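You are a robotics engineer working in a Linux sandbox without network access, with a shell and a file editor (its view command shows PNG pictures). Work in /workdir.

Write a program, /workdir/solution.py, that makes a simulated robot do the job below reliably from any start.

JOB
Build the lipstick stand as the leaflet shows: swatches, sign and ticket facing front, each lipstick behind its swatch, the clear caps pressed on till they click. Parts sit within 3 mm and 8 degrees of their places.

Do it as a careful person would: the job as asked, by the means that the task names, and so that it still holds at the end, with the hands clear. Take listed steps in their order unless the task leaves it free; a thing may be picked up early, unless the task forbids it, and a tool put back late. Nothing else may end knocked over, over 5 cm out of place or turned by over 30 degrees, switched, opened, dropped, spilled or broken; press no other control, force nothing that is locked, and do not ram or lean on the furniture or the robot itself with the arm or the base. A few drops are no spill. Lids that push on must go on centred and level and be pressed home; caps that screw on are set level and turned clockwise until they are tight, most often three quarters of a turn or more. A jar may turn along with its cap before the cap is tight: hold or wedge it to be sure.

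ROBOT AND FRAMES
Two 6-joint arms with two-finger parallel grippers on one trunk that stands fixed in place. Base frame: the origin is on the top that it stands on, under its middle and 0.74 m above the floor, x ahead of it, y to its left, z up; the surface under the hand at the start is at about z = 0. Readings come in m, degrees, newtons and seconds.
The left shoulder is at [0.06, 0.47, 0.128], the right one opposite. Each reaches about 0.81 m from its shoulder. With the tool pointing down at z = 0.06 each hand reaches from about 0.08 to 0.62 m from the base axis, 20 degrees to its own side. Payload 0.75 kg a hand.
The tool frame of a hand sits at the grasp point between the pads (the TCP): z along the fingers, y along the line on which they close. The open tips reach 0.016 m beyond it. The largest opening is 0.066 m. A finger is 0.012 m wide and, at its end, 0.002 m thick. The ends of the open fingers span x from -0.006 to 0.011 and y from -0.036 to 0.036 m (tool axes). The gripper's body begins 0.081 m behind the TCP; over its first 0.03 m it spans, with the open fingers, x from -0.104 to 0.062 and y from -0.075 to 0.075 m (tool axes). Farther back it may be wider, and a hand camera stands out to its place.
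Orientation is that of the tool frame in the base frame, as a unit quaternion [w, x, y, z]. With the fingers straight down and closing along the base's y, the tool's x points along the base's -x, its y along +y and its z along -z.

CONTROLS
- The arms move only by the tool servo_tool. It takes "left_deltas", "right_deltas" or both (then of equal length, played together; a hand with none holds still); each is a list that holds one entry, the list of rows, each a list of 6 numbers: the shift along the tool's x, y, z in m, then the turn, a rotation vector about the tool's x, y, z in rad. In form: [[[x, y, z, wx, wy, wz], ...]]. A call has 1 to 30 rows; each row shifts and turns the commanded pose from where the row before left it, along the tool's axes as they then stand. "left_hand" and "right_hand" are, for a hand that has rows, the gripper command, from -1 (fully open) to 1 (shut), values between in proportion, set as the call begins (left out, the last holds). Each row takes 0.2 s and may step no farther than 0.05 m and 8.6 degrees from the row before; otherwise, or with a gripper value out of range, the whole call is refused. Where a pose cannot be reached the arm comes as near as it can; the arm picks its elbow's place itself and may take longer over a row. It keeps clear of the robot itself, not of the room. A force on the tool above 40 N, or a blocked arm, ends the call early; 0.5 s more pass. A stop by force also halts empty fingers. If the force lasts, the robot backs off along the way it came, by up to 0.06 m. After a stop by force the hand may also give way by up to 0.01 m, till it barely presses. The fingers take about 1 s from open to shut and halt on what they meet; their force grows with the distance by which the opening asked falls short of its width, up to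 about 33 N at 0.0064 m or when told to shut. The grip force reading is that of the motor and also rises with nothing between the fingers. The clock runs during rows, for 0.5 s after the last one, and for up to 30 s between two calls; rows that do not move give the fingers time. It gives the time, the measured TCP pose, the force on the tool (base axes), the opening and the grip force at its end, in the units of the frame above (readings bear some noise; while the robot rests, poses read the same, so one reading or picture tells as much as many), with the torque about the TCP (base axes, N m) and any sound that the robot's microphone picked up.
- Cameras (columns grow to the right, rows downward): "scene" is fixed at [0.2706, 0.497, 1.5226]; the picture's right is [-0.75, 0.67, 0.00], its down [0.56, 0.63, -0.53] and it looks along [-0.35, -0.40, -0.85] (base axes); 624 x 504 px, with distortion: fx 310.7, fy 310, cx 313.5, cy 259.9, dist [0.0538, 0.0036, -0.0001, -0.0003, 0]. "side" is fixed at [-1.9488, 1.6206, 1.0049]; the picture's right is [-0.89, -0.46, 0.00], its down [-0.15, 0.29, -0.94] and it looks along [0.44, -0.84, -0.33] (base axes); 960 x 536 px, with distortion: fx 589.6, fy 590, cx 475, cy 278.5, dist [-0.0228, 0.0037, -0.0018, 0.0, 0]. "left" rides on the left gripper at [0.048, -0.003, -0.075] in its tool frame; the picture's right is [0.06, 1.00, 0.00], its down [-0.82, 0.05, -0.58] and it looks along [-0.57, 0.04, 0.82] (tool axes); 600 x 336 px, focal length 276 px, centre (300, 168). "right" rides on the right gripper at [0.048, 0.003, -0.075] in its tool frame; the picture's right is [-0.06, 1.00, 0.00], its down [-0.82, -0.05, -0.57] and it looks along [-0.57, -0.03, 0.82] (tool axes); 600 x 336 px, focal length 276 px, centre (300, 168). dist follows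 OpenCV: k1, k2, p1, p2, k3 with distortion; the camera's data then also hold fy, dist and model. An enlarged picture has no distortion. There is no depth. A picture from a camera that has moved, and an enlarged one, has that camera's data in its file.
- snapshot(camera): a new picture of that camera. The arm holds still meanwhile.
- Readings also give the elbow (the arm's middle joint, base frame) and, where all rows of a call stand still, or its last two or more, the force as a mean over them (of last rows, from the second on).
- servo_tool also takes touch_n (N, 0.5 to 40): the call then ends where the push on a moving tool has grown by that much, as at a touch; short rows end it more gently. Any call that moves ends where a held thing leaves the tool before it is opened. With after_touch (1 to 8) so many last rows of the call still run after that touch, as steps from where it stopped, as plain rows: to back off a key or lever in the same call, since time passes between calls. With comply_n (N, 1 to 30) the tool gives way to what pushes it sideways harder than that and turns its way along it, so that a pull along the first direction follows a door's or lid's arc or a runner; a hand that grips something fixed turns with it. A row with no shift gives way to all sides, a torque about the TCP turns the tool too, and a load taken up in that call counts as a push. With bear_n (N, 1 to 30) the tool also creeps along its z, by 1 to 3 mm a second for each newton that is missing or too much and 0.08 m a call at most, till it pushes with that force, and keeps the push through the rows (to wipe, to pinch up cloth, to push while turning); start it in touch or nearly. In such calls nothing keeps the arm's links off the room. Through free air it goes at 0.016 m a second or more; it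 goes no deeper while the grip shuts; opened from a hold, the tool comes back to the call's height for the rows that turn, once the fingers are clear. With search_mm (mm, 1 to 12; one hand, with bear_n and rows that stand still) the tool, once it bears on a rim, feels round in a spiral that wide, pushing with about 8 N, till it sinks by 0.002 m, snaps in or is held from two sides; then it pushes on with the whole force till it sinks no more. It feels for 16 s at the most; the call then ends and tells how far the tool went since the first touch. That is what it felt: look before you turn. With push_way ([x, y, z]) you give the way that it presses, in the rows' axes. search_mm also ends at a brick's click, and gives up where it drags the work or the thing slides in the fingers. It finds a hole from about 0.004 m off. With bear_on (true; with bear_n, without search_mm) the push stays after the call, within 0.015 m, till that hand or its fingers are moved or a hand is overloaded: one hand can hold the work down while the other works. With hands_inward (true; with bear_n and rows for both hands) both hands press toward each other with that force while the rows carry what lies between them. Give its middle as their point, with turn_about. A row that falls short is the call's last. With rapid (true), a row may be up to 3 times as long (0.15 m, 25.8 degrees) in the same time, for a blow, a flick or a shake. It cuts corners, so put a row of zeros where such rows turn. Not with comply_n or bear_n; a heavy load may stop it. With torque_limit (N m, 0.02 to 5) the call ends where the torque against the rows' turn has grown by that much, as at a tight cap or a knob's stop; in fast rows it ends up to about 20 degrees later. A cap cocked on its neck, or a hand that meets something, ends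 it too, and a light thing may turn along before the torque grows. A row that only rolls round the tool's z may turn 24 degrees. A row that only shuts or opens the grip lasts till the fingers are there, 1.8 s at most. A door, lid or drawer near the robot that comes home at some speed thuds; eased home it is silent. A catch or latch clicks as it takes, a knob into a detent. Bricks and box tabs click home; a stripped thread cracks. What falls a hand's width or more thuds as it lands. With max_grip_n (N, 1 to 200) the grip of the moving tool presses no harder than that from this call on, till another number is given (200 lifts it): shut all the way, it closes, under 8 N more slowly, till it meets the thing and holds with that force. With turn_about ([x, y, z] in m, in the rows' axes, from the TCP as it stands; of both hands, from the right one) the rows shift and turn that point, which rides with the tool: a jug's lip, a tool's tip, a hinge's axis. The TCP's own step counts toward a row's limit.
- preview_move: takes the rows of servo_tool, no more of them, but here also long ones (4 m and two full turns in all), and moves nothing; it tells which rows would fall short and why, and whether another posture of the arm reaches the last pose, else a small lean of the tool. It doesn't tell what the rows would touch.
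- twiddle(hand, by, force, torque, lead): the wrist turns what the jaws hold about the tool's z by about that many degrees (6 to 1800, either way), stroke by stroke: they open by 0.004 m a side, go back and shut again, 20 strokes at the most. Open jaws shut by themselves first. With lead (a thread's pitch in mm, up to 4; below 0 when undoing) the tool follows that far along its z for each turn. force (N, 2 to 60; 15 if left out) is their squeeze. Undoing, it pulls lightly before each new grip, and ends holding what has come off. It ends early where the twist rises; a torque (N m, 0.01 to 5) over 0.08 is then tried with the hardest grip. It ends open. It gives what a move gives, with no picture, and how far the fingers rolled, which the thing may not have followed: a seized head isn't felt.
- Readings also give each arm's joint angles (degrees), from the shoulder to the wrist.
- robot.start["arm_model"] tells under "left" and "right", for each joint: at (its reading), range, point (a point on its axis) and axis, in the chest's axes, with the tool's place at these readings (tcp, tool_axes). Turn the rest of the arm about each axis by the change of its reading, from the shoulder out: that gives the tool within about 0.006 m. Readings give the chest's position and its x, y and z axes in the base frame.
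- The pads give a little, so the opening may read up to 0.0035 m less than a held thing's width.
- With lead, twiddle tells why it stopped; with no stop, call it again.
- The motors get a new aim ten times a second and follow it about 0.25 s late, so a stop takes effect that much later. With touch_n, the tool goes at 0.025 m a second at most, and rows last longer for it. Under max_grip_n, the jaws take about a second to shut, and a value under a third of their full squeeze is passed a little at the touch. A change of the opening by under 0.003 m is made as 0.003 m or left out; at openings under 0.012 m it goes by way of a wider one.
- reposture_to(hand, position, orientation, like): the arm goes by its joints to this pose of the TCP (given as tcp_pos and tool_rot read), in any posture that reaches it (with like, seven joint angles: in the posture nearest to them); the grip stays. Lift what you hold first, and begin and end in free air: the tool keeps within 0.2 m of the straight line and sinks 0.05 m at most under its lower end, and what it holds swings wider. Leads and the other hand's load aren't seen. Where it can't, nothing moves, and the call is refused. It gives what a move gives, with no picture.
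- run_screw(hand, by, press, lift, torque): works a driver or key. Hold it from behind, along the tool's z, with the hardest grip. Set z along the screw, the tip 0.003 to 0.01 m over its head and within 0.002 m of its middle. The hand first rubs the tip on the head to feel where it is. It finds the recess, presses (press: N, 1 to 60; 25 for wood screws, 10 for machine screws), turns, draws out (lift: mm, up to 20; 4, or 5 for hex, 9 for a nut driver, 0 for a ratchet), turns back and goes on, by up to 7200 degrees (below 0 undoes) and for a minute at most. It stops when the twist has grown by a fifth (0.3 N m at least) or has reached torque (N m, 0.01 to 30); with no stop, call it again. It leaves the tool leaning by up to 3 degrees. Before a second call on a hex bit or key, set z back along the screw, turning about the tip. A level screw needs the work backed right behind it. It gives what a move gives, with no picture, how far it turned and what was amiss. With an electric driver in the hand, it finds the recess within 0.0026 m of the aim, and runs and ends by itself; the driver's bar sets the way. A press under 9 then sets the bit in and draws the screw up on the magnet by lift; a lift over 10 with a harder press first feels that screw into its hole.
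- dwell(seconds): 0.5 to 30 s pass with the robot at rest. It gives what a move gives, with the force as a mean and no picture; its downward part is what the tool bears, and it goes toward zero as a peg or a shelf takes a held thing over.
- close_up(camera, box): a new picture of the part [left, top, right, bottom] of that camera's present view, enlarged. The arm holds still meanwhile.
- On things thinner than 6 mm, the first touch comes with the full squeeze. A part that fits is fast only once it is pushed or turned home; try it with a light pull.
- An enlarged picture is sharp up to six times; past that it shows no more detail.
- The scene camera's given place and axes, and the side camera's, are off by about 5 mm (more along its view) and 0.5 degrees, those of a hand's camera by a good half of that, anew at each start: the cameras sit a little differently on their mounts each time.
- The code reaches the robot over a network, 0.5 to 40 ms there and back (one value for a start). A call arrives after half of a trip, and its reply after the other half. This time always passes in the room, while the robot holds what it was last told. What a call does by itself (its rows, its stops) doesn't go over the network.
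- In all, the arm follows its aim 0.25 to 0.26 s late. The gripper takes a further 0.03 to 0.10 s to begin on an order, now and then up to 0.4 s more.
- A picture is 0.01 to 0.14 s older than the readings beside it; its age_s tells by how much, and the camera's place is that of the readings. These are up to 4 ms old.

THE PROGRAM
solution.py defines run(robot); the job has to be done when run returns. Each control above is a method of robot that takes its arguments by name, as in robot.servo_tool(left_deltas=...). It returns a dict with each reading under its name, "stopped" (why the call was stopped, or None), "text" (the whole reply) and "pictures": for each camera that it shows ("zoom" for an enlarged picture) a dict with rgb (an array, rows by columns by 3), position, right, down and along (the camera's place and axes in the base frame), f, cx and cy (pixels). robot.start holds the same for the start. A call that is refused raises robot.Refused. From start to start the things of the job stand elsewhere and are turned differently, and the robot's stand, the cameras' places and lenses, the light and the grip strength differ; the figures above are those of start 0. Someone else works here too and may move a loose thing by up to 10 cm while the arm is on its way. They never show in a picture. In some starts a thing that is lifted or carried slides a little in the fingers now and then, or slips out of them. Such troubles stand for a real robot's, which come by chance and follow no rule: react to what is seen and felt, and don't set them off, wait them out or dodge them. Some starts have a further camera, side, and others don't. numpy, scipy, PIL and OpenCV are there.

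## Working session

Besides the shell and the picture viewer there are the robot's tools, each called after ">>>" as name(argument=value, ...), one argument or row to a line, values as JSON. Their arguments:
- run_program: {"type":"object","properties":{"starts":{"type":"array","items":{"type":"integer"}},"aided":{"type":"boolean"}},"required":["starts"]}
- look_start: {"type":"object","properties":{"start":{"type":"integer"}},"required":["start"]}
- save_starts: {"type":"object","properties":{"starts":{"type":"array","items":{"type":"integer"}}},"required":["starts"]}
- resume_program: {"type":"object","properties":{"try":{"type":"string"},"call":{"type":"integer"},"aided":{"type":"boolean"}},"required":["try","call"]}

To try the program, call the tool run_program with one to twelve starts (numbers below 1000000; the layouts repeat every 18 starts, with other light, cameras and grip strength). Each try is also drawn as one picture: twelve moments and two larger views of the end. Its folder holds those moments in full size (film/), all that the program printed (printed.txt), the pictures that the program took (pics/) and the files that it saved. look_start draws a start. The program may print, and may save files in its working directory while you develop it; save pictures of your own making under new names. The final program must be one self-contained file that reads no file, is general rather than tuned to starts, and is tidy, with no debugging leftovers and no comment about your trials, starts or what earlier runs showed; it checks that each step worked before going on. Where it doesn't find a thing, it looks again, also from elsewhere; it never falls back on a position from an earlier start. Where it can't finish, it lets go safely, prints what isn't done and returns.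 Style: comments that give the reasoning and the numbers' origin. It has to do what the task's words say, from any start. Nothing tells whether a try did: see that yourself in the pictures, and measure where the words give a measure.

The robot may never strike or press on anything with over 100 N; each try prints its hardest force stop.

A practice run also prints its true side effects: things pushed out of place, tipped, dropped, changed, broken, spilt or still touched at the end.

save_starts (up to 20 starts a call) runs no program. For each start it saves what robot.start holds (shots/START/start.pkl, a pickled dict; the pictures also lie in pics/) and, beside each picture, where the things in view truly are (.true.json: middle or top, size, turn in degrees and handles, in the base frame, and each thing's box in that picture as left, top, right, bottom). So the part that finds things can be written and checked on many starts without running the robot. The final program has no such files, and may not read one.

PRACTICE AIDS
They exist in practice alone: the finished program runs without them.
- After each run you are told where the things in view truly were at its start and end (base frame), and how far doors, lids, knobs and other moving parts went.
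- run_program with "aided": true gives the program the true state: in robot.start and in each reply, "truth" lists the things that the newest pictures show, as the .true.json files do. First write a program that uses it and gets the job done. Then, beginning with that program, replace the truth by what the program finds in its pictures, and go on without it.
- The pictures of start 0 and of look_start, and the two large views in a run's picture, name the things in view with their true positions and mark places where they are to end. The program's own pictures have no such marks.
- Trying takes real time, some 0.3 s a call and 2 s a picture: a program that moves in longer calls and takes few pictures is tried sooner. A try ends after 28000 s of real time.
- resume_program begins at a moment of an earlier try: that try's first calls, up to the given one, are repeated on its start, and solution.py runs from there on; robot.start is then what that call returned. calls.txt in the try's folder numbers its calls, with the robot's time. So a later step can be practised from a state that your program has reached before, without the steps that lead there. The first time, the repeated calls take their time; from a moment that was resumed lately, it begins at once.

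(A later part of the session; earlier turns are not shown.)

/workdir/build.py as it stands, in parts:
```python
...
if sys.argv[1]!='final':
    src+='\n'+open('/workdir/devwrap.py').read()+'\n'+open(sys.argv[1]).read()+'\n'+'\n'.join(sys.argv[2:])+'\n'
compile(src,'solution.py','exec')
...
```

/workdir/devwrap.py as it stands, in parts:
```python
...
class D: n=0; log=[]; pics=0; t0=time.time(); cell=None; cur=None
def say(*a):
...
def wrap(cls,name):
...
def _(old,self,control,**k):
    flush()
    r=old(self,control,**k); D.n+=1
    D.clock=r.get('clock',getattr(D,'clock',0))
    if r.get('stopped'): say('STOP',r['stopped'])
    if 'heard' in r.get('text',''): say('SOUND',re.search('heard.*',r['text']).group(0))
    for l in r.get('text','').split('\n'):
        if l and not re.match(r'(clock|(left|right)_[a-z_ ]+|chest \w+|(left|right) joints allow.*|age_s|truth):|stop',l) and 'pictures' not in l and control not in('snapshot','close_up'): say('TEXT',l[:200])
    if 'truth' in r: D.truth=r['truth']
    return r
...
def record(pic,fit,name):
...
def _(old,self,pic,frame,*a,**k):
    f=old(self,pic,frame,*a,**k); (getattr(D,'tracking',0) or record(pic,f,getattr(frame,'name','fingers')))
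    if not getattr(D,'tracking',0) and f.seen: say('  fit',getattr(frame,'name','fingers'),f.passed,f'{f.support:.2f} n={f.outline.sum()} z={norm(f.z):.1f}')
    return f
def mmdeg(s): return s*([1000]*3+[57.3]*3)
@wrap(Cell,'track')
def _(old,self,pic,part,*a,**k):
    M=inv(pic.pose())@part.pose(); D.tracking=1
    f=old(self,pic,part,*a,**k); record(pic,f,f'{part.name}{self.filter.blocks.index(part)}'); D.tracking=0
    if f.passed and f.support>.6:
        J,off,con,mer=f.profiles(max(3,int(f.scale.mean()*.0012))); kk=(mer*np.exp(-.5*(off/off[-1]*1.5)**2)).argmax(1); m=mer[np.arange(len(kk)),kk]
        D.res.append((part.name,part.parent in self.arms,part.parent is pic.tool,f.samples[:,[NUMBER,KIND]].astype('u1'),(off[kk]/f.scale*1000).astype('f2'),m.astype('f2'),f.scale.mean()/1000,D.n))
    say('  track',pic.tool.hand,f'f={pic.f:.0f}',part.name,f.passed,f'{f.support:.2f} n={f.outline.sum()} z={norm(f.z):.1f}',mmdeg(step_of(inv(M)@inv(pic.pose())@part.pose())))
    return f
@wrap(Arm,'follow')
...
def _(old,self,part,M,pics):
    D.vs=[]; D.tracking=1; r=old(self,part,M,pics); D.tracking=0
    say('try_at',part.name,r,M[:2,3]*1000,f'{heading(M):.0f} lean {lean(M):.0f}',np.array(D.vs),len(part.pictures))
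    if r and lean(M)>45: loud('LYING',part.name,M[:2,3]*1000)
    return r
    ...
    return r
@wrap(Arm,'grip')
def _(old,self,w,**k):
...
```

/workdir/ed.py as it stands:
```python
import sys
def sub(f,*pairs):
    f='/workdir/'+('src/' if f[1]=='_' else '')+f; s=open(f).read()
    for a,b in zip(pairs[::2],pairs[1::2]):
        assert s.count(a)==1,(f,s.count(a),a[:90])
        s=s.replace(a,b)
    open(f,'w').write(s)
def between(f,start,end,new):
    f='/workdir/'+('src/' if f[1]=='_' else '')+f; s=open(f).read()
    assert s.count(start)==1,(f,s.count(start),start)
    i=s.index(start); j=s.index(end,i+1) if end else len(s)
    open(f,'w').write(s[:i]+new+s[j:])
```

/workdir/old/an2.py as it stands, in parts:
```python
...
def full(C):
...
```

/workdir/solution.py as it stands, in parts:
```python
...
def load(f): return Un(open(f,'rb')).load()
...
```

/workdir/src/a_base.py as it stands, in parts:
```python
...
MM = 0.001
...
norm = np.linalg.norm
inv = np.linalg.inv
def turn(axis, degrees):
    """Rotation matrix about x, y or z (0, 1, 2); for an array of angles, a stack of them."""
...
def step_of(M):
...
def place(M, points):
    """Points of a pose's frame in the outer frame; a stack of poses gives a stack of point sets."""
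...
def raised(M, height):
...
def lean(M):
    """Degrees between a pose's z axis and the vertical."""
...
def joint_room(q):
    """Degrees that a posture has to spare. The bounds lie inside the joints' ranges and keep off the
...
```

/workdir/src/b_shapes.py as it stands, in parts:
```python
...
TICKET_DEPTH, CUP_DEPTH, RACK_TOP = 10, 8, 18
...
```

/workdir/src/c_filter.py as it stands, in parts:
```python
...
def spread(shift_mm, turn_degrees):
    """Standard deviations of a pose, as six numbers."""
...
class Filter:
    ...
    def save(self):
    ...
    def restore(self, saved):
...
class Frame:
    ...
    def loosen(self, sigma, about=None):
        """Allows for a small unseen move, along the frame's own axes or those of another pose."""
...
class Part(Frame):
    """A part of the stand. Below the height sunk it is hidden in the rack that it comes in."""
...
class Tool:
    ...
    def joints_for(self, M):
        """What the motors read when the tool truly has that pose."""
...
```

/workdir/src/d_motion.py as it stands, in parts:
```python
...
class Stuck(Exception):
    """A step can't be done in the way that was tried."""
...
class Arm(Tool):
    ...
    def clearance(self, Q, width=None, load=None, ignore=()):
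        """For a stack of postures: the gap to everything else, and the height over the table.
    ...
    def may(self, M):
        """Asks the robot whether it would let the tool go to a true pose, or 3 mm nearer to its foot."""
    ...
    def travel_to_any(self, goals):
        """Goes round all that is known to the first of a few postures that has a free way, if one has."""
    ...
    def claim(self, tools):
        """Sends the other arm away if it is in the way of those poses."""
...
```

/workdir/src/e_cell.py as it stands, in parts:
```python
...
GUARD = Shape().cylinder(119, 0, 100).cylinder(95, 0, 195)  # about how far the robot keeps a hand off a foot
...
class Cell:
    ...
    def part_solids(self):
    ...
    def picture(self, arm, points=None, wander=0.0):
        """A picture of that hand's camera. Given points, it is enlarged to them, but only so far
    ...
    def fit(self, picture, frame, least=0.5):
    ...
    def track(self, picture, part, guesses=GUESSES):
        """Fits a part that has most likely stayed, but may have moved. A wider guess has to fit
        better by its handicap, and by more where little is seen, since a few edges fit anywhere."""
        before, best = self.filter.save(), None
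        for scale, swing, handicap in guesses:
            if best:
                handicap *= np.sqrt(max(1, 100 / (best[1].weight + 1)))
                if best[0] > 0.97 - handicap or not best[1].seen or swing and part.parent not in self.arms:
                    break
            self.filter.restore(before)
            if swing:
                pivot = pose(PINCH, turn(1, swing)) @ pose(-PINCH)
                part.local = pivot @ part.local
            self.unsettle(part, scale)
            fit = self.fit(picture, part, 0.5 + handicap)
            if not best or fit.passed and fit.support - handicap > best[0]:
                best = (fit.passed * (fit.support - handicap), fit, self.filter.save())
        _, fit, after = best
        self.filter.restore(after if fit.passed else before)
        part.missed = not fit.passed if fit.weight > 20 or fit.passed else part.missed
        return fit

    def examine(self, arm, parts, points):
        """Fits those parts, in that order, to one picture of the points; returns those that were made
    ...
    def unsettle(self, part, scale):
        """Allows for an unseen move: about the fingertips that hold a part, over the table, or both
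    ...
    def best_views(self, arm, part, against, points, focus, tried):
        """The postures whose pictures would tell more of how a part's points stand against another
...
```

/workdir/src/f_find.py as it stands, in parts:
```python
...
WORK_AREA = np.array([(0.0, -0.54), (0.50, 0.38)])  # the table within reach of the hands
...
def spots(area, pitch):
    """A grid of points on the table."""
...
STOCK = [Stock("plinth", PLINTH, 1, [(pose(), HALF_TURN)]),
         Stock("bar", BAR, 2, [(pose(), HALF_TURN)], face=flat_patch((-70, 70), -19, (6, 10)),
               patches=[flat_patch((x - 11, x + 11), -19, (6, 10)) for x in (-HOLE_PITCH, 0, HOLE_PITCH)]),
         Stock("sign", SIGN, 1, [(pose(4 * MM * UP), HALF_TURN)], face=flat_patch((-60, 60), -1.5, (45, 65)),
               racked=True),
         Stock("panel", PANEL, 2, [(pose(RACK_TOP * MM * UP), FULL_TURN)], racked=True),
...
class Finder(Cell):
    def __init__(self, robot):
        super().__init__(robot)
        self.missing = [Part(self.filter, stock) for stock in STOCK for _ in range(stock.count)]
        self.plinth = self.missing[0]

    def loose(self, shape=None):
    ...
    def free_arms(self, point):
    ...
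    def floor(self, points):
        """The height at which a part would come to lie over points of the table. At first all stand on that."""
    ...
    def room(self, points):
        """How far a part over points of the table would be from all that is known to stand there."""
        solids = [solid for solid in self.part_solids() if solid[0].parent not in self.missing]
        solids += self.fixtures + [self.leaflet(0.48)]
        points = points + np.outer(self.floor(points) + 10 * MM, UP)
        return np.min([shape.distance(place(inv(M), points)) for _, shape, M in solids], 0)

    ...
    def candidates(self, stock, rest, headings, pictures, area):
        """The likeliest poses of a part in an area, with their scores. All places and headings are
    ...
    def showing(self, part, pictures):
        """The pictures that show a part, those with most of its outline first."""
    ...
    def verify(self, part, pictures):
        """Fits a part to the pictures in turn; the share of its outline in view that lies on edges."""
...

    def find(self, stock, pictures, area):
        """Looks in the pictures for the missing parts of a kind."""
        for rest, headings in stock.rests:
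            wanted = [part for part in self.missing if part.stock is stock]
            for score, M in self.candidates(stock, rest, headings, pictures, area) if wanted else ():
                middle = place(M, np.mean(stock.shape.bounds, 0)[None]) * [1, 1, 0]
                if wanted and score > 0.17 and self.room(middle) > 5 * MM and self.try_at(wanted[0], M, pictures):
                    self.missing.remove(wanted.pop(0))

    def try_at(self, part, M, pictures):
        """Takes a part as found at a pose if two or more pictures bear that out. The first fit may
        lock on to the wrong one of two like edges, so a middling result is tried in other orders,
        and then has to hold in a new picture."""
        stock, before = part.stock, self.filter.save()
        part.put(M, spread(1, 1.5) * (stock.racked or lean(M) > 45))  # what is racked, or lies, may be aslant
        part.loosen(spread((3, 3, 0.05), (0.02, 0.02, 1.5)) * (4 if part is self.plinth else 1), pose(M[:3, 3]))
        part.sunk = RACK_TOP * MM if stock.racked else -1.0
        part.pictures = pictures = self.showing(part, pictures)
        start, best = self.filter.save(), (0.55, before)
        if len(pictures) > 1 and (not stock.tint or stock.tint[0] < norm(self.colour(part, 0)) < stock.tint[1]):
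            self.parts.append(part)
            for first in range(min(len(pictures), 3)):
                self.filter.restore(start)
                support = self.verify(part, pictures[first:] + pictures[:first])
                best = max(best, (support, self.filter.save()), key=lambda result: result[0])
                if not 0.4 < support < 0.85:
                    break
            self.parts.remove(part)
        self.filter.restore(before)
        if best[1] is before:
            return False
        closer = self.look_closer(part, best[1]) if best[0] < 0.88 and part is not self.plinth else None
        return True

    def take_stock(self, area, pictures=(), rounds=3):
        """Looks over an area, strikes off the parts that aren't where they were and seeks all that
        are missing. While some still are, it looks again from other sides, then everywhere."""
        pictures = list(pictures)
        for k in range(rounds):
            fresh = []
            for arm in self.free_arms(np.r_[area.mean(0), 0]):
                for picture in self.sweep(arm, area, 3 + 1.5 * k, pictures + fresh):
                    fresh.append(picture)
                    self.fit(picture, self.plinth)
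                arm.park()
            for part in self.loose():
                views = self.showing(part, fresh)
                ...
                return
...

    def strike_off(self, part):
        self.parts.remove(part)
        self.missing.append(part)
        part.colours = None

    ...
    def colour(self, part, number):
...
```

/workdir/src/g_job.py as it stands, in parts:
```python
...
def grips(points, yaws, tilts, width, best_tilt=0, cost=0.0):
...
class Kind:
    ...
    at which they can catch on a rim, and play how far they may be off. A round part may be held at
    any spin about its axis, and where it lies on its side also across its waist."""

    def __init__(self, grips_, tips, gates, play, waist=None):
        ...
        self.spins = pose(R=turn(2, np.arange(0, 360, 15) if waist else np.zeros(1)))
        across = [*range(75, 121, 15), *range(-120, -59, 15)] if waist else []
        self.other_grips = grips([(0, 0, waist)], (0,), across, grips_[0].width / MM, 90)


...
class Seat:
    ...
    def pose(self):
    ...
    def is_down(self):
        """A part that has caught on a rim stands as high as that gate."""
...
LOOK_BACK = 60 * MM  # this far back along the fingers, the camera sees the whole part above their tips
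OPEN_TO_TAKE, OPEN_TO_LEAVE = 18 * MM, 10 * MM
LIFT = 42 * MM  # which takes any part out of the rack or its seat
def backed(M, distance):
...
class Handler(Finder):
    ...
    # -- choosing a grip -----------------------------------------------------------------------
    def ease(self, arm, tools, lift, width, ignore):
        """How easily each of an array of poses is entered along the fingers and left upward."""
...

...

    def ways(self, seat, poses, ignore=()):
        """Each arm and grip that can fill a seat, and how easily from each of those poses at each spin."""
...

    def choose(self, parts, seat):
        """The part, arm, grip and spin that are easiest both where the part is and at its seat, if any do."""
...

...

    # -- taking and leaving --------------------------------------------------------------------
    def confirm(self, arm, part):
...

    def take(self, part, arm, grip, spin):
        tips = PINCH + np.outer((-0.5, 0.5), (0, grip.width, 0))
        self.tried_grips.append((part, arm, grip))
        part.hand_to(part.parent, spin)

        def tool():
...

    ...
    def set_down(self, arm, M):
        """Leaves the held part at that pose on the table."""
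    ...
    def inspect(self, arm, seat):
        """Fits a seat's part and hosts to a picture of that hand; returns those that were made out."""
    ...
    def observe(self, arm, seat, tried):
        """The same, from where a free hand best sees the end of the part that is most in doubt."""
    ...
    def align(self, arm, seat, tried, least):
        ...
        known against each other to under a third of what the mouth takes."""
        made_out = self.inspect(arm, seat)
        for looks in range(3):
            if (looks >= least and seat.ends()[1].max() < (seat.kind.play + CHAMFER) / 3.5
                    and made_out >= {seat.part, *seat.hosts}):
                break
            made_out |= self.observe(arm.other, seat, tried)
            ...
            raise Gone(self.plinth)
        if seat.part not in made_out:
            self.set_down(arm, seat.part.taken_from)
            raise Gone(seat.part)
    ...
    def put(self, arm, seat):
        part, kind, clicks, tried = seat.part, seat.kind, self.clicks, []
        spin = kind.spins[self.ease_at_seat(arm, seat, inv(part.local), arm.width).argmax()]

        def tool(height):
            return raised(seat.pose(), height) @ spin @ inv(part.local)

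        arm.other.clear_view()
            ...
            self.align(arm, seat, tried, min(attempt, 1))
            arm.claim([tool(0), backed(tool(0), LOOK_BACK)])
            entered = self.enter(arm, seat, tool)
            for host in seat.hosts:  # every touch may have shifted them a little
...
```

```bash
cd /workdir && python - <<'EOF'
from ed import *
between('f_find.py','    def find(self, stock','    def take_stock(','''    def find(self, stock, pictures, area):
        """Looks in the pictures for the missing parts of a kind."""
        for rest, headings in stock.rests:
            wanted = [part for part in self.missing if part.stock is stock]
            for score, M in self.candidates(stock, rest, headings, pictures, area) if wanted else ():
                middle = place(M, np.mean(stock.shape.bounds, 0)[None]) * [1, 1, 0]
                if wanted and score > 0.15 and self.room(middle) > 5 * MM and self.try_at(wanted[0], M, pictures):
                    wanted.pop(0)

    def suppose(self, part, M):
        """Starts a part's estimate at a pose. Only what is racked, or lies, may be aslant."""
        part.put(M, spread(1, 1.5) * (part.stock.racked or lean(M) > 45))
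        part.loosen(spread((3, 3, 0.05), (0.02, 0.02, 1.5)) * (4 if part is self.plinth else 1), pose(M[:3, 3]))
        part.sunk = RACK_TOP * MM if part.stock.racked else -1.0

    def trial(self, part, pictures):
        """Verifies a part, if two or more pictures show it in its tint. The first fit may lock on to
        the wrong one of two like edges, so a middling result is tried in other orders."""
        part.pictures = pictures = self.showing(part, pictures)
        start, results, tint = self.filter.save(), [], part.stock.tint
        if len(pictures) < 2 or tint and not tint[0] < norm(self.colour(part, 0)) < tint[1]:
            return 0
        for first in range(min(len(pictures), 3)):
            self.filter.restore(start)
            results.append((self.verify(part, pictures[first:] + pictures[:first]), self.filter.save()))
            if not 0.4 < results[-1][0] < 0.85:
                break
        support, after = max(results, key=lambda result: result[0])
        self.filter.restore(after)
        return support

    def look_closer(self, part, pictures):
        """An enlarged picture of a part from a side that those pictures lack, if a hand gets there."""
        corners, tried = place(part.pose(), part.shape.corners), [picture.pose()[:3, 3] for picture in pictures]
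        for arm in self.free_arms(corners[0]):
            if arm.travel_to_any(self.best_views(arm, part, arm.stand, corners, corners, tried)):
                return self.picture(arm, corners, 3 * MM)
        return None

    def try_at(self, part, M, pictures):
        """Takes a part as found at a pose if the pictures bear that out. Chance can match up to 0.85
        of an outline in them, so short of that it also has to hold in a new picture."""
        before = self.filter.save()
        self.parts.append(part)
        self.suppose(part, M)
        support = self.trial(part, pictures)
        if 0.55 < support < 0.87 and part is not self.plinth:
            M, pictures = part.pose(), part.pictures
            self.filter.restore(before)
            self.suppose(part, M)
            closer, before = self.look_closer(part, pictures), self.filter.save()
            self.verify(part, pictures)
            self.unsettle(part, 0.5)
            part.pictures = pictures + [closer] * bool(closer)
            support *= not closer or self.fit(closer, part, 0.6).passed
        if support <= 0.55:
            self.filter.restore(before)
            self.parts.remove(part)
        return support > 0.55

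''')
sub('f_find.py','''        self.missing = [Part(self.filter, stock) for stock in STOCK for _ in range(stock.count)]
        self.plinth = self.missing[0]
''','''        self.kit = [Part(self.filter, stock) for stock in STOCK for _ in range(stock.count)]
        self.plinth = self.kit[0]

    @property
    def missing(self):
        return [part for part in self.kit if part not in self.parts]
''','''        self.missing.append(part)
''','','''        solids = [solid for solid in self.part_solids() if solid[0].parent not in self.missing]
''','''        solids = [solid for solid in self.part_solids() if solid[0].parent in (None, *self.parts)]
''')
# --- job
sub('g_job.py','''        across = [*range(75, 121, 15), *range(-120, -59, 15)] if waist else []
        self.other_grips = grips([(0, 0, waist)], (0,), across, grips_[0].width / MM, 90)
''','''        tilts = [*range(-120, 1, 15), *range(75, 121, 15)] if waist else []
        self.other_grips = grips([(0, 0, waist)], (0,), tilts, grips_[0].width / MM)
''','''any spin about its axis, and where it lies on its side also across its waist."""''','''any spin about its axis; just to move it, it may also be held by its waist from any side."""''')
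between('g_job.py','    def ease(self','    def ways(','''    def ease(self, arm, tools, lift, width, ignore, slack=0):
        """How easily each of an array of poses is entered along the fingers and left upward. Slack
        eases the bounds by so many degrees and millimetres."""
        ways = np.stack([tools, backed(tools, 25 * MM), backed(tools, LOOK_BACK), raised(tools, lift)], -3)
        Q = arm.joints_for(ways)
        room = joint_room(Q).min(-1)
        near, score = room > -slack, np.full(room.shape, -np.inf)
        if near.any():
            gaps, heights = arm.clearance(Q[near][:, :3].reshape(-1, 6), width, np.zeros((0, 3)),
                                          [arm.other, GUARD, *ignore])
            gap = np.where(heights > 0, gaps, -1).reshape(-1, 3).min(1)
            fine = 1.5 * np.tanh(room[near] / 15) + 1.5 * np.tanh(gap / (7 * MM)) - np.abs(Q[near][:, 0, 3]) / 200
            score[near] = np.where(gap > (1.5 - slack) * MM, fine, -np.inf)
        return score

    def ease_at_seat(self, arm, seat, tool, width, slack=0):
        """For each spin of a part that has the tool at that pose in its own frame."""
        return self.ease(arm, seat.pose() @ seat.kind.spins @ tool, seat.kind.clear + 15 * MM, width + OPEN_TO_LEAVE,
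                         [seat.part or arm], slack)

''')
between('g_job.py','    def choose(self','    # -- taking and leaving','''    def best_allowed(self, options):
        """The best of some scored ways to take a part that the robot allows; those tried before count less."""
        options = [(score - 0.5 * self.tried_grips.count(way[:3]), way) for score, *way in options if score > -np.inf]
        for _, way in sorted(options, key=lambda option: -option[0])[:80]:
            part, arm, grip, spin = way[:4]
            if arm.may(part.pose() @ spin @ grip.tool):
                return way
        return None

    def choose(self, parts, seat):
        """The part, arm, grip and spin that are easiest both where the part is and at its seat, if any do."""
        return self.best_allowed((score, part, arm, grip, spin)
                                 for arm, grip, scores in self.ways(seat, np.array([part.pose() for part in parts]))
                                 for part, by_spin in zip(parts, scores)
                                 for spin, score in zip(seat.kind.spins, by_spin))

    def move_aside(self, part, seat):
        """Sets a part that no hand can take straight to its seat down at a place, and in a way, that one can."""
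        kind, free, options = seat.kind, spots(WORK_AREA, 0.02), []
        free = free[(self.room(free) > 60 * MM) & (self.floor(free) == 0)]
        rests = np.array([pose(point, turn(2, self.rng.uniform(0, 360))) @ rest
                          for point in self.rng.choice(free, 50) for rest, _ in part.stock.rests])
        onward = np.full(len(rests), -np.inf)
        for _, _, scores in self.ways(seat, rests, [part]):
            onward = np.maximum(onward, scores.max(1))
        rests, onward = rests[np.argsort(-onward)[:30], None] @ kind.spins, -np.sort(-onward)[:30, None]
        for arm, grip in itertools.product(self.arms, kind.grips + kind.other_grips):
            take = self.ease(arm, part.pose() @ kind.spins @ grip.tool, LIFT, grip.width + OPEN_TO_TAKE, [])
            if take.max() > -np.inf:
                leave = onward + self.ease(arm, rests @ grip.tool, LIFT, grip.width + OPEN_TO_LEAVE, [part])
                rest = rests.reshape(-1, 4, 4)[leave.argmax()]
                options += [(score + leave.max(), part, arm, grip, spin, rest) for spin, score in zip(kind.spins, take)]
        way = None if part.stock.racked else self.best_allowed(options)
        if not way:
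            raise Stuck(f"no hand can take the {part.name} to its place")
        self.take(*way[:4])
        self.set_down(way[1], way[4])

''')
sub('g_job.py','self.tried_grips.append((part, arm, grip))','self.tried_grips.append([part, arm, grip])',
'''        if seat.part not in made_out:
            self.set_down(arm, seat.part.taken_from)''','''        if seat.part not in made_out or seat.part.missed:
            self.set_down(arm, seat.part.taken_from)''',
'''                    and made_out >= {seat.part, *seat.hosts}):''','''                    and made_out >= {seat.part, *seat.hosts} and not seat.part.missed):''',
'''            self.inspect(arm, seat)
        return seat.is_down()
''','''            self.inspect(arm, seat)
            if not seat.is_down():  # the holding hand sees little of some parts
                self.observe(arm.other, seat, [])
        return seat.is_down()
''',
'''        spin = kind.spins[self.ease_at_seat(arm, seat, inv(part.local), arm.width).argmax()]
''','''        held_as, scores = part.local, self.ease_at_seat(arm, seat, inv(part.local), arm.width, slack=3)
        if scores.max() == -np.inf:
            self.set_down(arm, part.taken_from)
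            raise Stuck(f"the {part.name} can't be seated as it is held")
''','''            return raised(seat.pose(), height) @ spin @ inv(part.local)
''','''            return raised(seat.pose(), height) @ kind.spins[scores.argmax()] @ inv(part.local)
''','''            arm.claim([tool(0), backed(tool(0), LOOK_BACK)])
''','''            if lean(inv(held_as) @ part.local) > 10:
                raise Stuck(f"the {part.name} has turned in the fingers")
            arm.claim([tool(0), backed(tool(0), LOOK_BACK)])
''')
sub('devwrap.py',"""    D.vs=[]; D.tracking=1; r=old(self,part,M,pics); D.tracking=0
""","""    D.vs=[]; D.tracking=1; D.closer=''; r=old(self,part,M,pics); D.tracking=0
""","np.array(D.vs),len(part.pictures))","np.array(D.vs),len(part.pictures),D.closer)",
"""    f=old(self,pic,frame,*a,**k); (getattr""","""    f=old(self,pic,frame,*a,**k)
    if a==(0.6,): D.closer=f'closer {f.support:.2f} n={f.outline.sum()}'; record(pic,f,frame.name)
    if a==(0.8,):
        if f.seen: D.riders=getattr(D,'riders','')+f' {frame.name[:3]}:{f.support:.2f}'
        return f
    (getattr""",
"mmdeg(step_of(inv(M)@inv(pic.pose())@part.pose())))\n","mmdeg(step_of(inv(M)@inv(pic.pose())@part.pose())),getattr(D,'riders','')); D.riders=''\n",
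"@wrap(Arm,'grip')","""@wrap(Arm,'may')
def _(old,self,M):
    r=old(self,M)
    if not r: say('MAY NOT'); D.pecks=getattr(D,'pecks','')+'x'
    return r
@wrap(Arm,'grip')""",
"control not in('snapshot','close_up')","control not in('snapshot','close_up','preview_move')")
EOF
grep -n "missing" src/*.py | cut -c1-160; tail -22 devwrap.py | head -3; cat build.py
```

```text
src/f_find.py:88:    def missing(self):
src/f_find.py:198:        """Looks in the pictures for the missing parts of a kind."""
src/f_find.py:200:            wanted = [part for part in self.missing if part.stock is stock]
src/f_find.py:259:        are missing. While some still are, it looks again from other sides, then everywhere."""
src/f_find.py:275:            if not self.missing:
src/f_find.py:303:            if self.plinth in self.missing or all(picture.tool is not arm for picture in pictures):
src/f_find.py:306:                if self.plinth in self.missing:
src/f_find.py:311:        if self.plinth in self.missing:
src/g_job.py:416:        if any(part.shape is seat.shape for part in self.missing) and (seat.shape is not CAP or not self.loose(CAP)):
    if not r: say('choose NONE'); return r
    say('choose',r[0].name,r[0].pose()[:3,3]*1000,r[1].hand,'toolz',r[2].tool[:3,2],'toolx',r[2].tool[:3,0],f'w={r[2].width*1000:.0f} spin {heading(r[3]):.0f} t={time.time()-t:.1f}'); return r
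NAMED={k:v for k,v in list(globals().items()) if isinstance(v,(Shape,type)) and getattr(v,'__module__',None)==__name__}
"""build.py final | build.py X.py [VAR=value ...]  -> solution.py"""
import sys,glob
src='\n'.join(open(f).read().rstrip('\n')+'\n\n' for f in sorted(glob.glob('/workdir/src/*.py'))).rstrip('\n')+'\n'
if sys.argv[1]!='final':
    src+='\n'+open('/workdir/devwrap.py').read()+'\n'+open(sys.argv[1]).read()+'\n'+'\n'.join(sys.argv[2:])+'\n'
compile(src,'solution.py','exec')
open('/workdir/solution.py','w').write(src)
```

```bash
cd /workdir && python - <<'EOF'
from ed import *
sub('e_cell.py','fit = self.fit(picture, part, 0.5 + handicap)','fit = self.fit(picture, part, min(0.5 + handicap, 0.85))')
EOF
python build.py x5.py SAVE_PICS=True && cat > t.py <<'EOF'
from solution import *
for d,n in (('031_start3',73),('031_start3',75),('031_start3',71),('031_start6',210),('031_start6',906),('031_start11',764),('031_start14',768),('031_start6',931)):
    c,p=load(f'runs/{d}/p{n:04d}.pkl'); c.kit=c.parts
    for x in c.parts: x.missed=False
    held=next((a.held for a in c.arms if a.held),None) or [x for x in c.parts if x.parent is c.plinth][-1]
    c.picture=lambda *a:p; D.log=[]; t=time.time()
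    print(d,n,[x.name for x in c.examine(p.tool,[c.plinth,held],place(held.pose(),held.shape.corners))],held.missed,f'{time.time()-t:.1f}s')
    for l in D.log: print('    ',l[7:150])
EOF
python t.py; df -h /workdir | tail -1; du -sh runs
```

```text
031_start3 73 ['plinth'] True 0.4s
       track right f=619 plinth True 0.87 n=175 z=1.5 [ 0.81  0.28 -0.63 -0.03 -0.09 -0.04] 
       track right f=619 panel False 0.29 n=221 z=2.5 [-0.  0.  0.  0.  0. -0.] 
031_start3 75 ['panel', 'plinth'] False 0.5s
       track right f=388 plinth True 0.61 n=222 z=0.7 [ 0.3   0.35 -0.19  0.01 -0.02 -0.02] 
       track right f=388 panel True 0.97 n=154 z=1.8 [-68.29  -1.05  26.06  -1.28  40.19  -3.63] 
031_start3 71 ['panel', 'plinth'] False 0.1s
       track left f=276 plinth True 0.62 n=113 z=0.7 [ 0.28 -0.42  0.15 -0.02 -0.02 -0.03] 
       track left f=276 panel True 0.61 n=23 z=1.2 [ 0.74  0.37 -0.01 -0.09 -0.21 -0.36] 
031_start6 210 ['sign', 'plinth'] False 0.1s
       track left f=276 plinth True 0.67 n=21 z=0.3 [-0.09  0.02 -0.01  0.    0.   -0.06]  bar:0.93 bar:0.98 pan:0.85
       track left f=276 sign True 0.92 n=39 z=2.3 [ 0.23  4.18 -0.39  2.62 -0.24  0.45] 
031_start6 906 ['cup', 'plinth'] False 0.1s
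       track right f=798 plinth True 0.71 n=65 z=1.5 [-0.12 -0.32  0.11 -0.01  0.01 -0.14]  bar:0.96 pan:0.96 lip:0.93
       track right f=798 cup True 0.94 n=65 z=1.1 [ 0.16 -0.09 -0.23 -0.04 -0.04 -0.06] 
031_start11 764 ['plinth'] False 0.1s
       track left f=580 plinth True 0.82 n=34 z=0.4 [ 0.01 -0.14  0.02 -0.   -0.   -0.06]  bar:0.97 tic:0.97 cup:1.00
       track left f=580 cap False 0.00 n=0 z=0.0 [-0. -0. -0. -0. -0. -0.] 
031_start14 768 ['plinth'] False 0.1s
       track left f=578 plinth False 0.49 n=35 z=0.6 [ 0. -0. -0.  0. -0. -0.]  bar:0.78 tic:0.60 cup:0.99
       track left f=578 cap False 0.00 n=0 z=0.0 [ 0.  0. -0.  0. -0.  0.] 
031_start6 931 ['plinth', 'cup'] False 0.1s
       track right f=848 plinth True 0.86 n=69 z=3.2 [ 0.12 -6.32 -0.82 -0.06 -0.06 -0.44]  bar:0.71 tic:0.55 lip:0.59
       track right f=848 cup True 0.95 n=63 z=2.1 [ 0.23 -0.02  1.31 -0.03  0.01 -0.02] 
/dev/vda        252G   12G   70G  14% /
9.3G	runs
```

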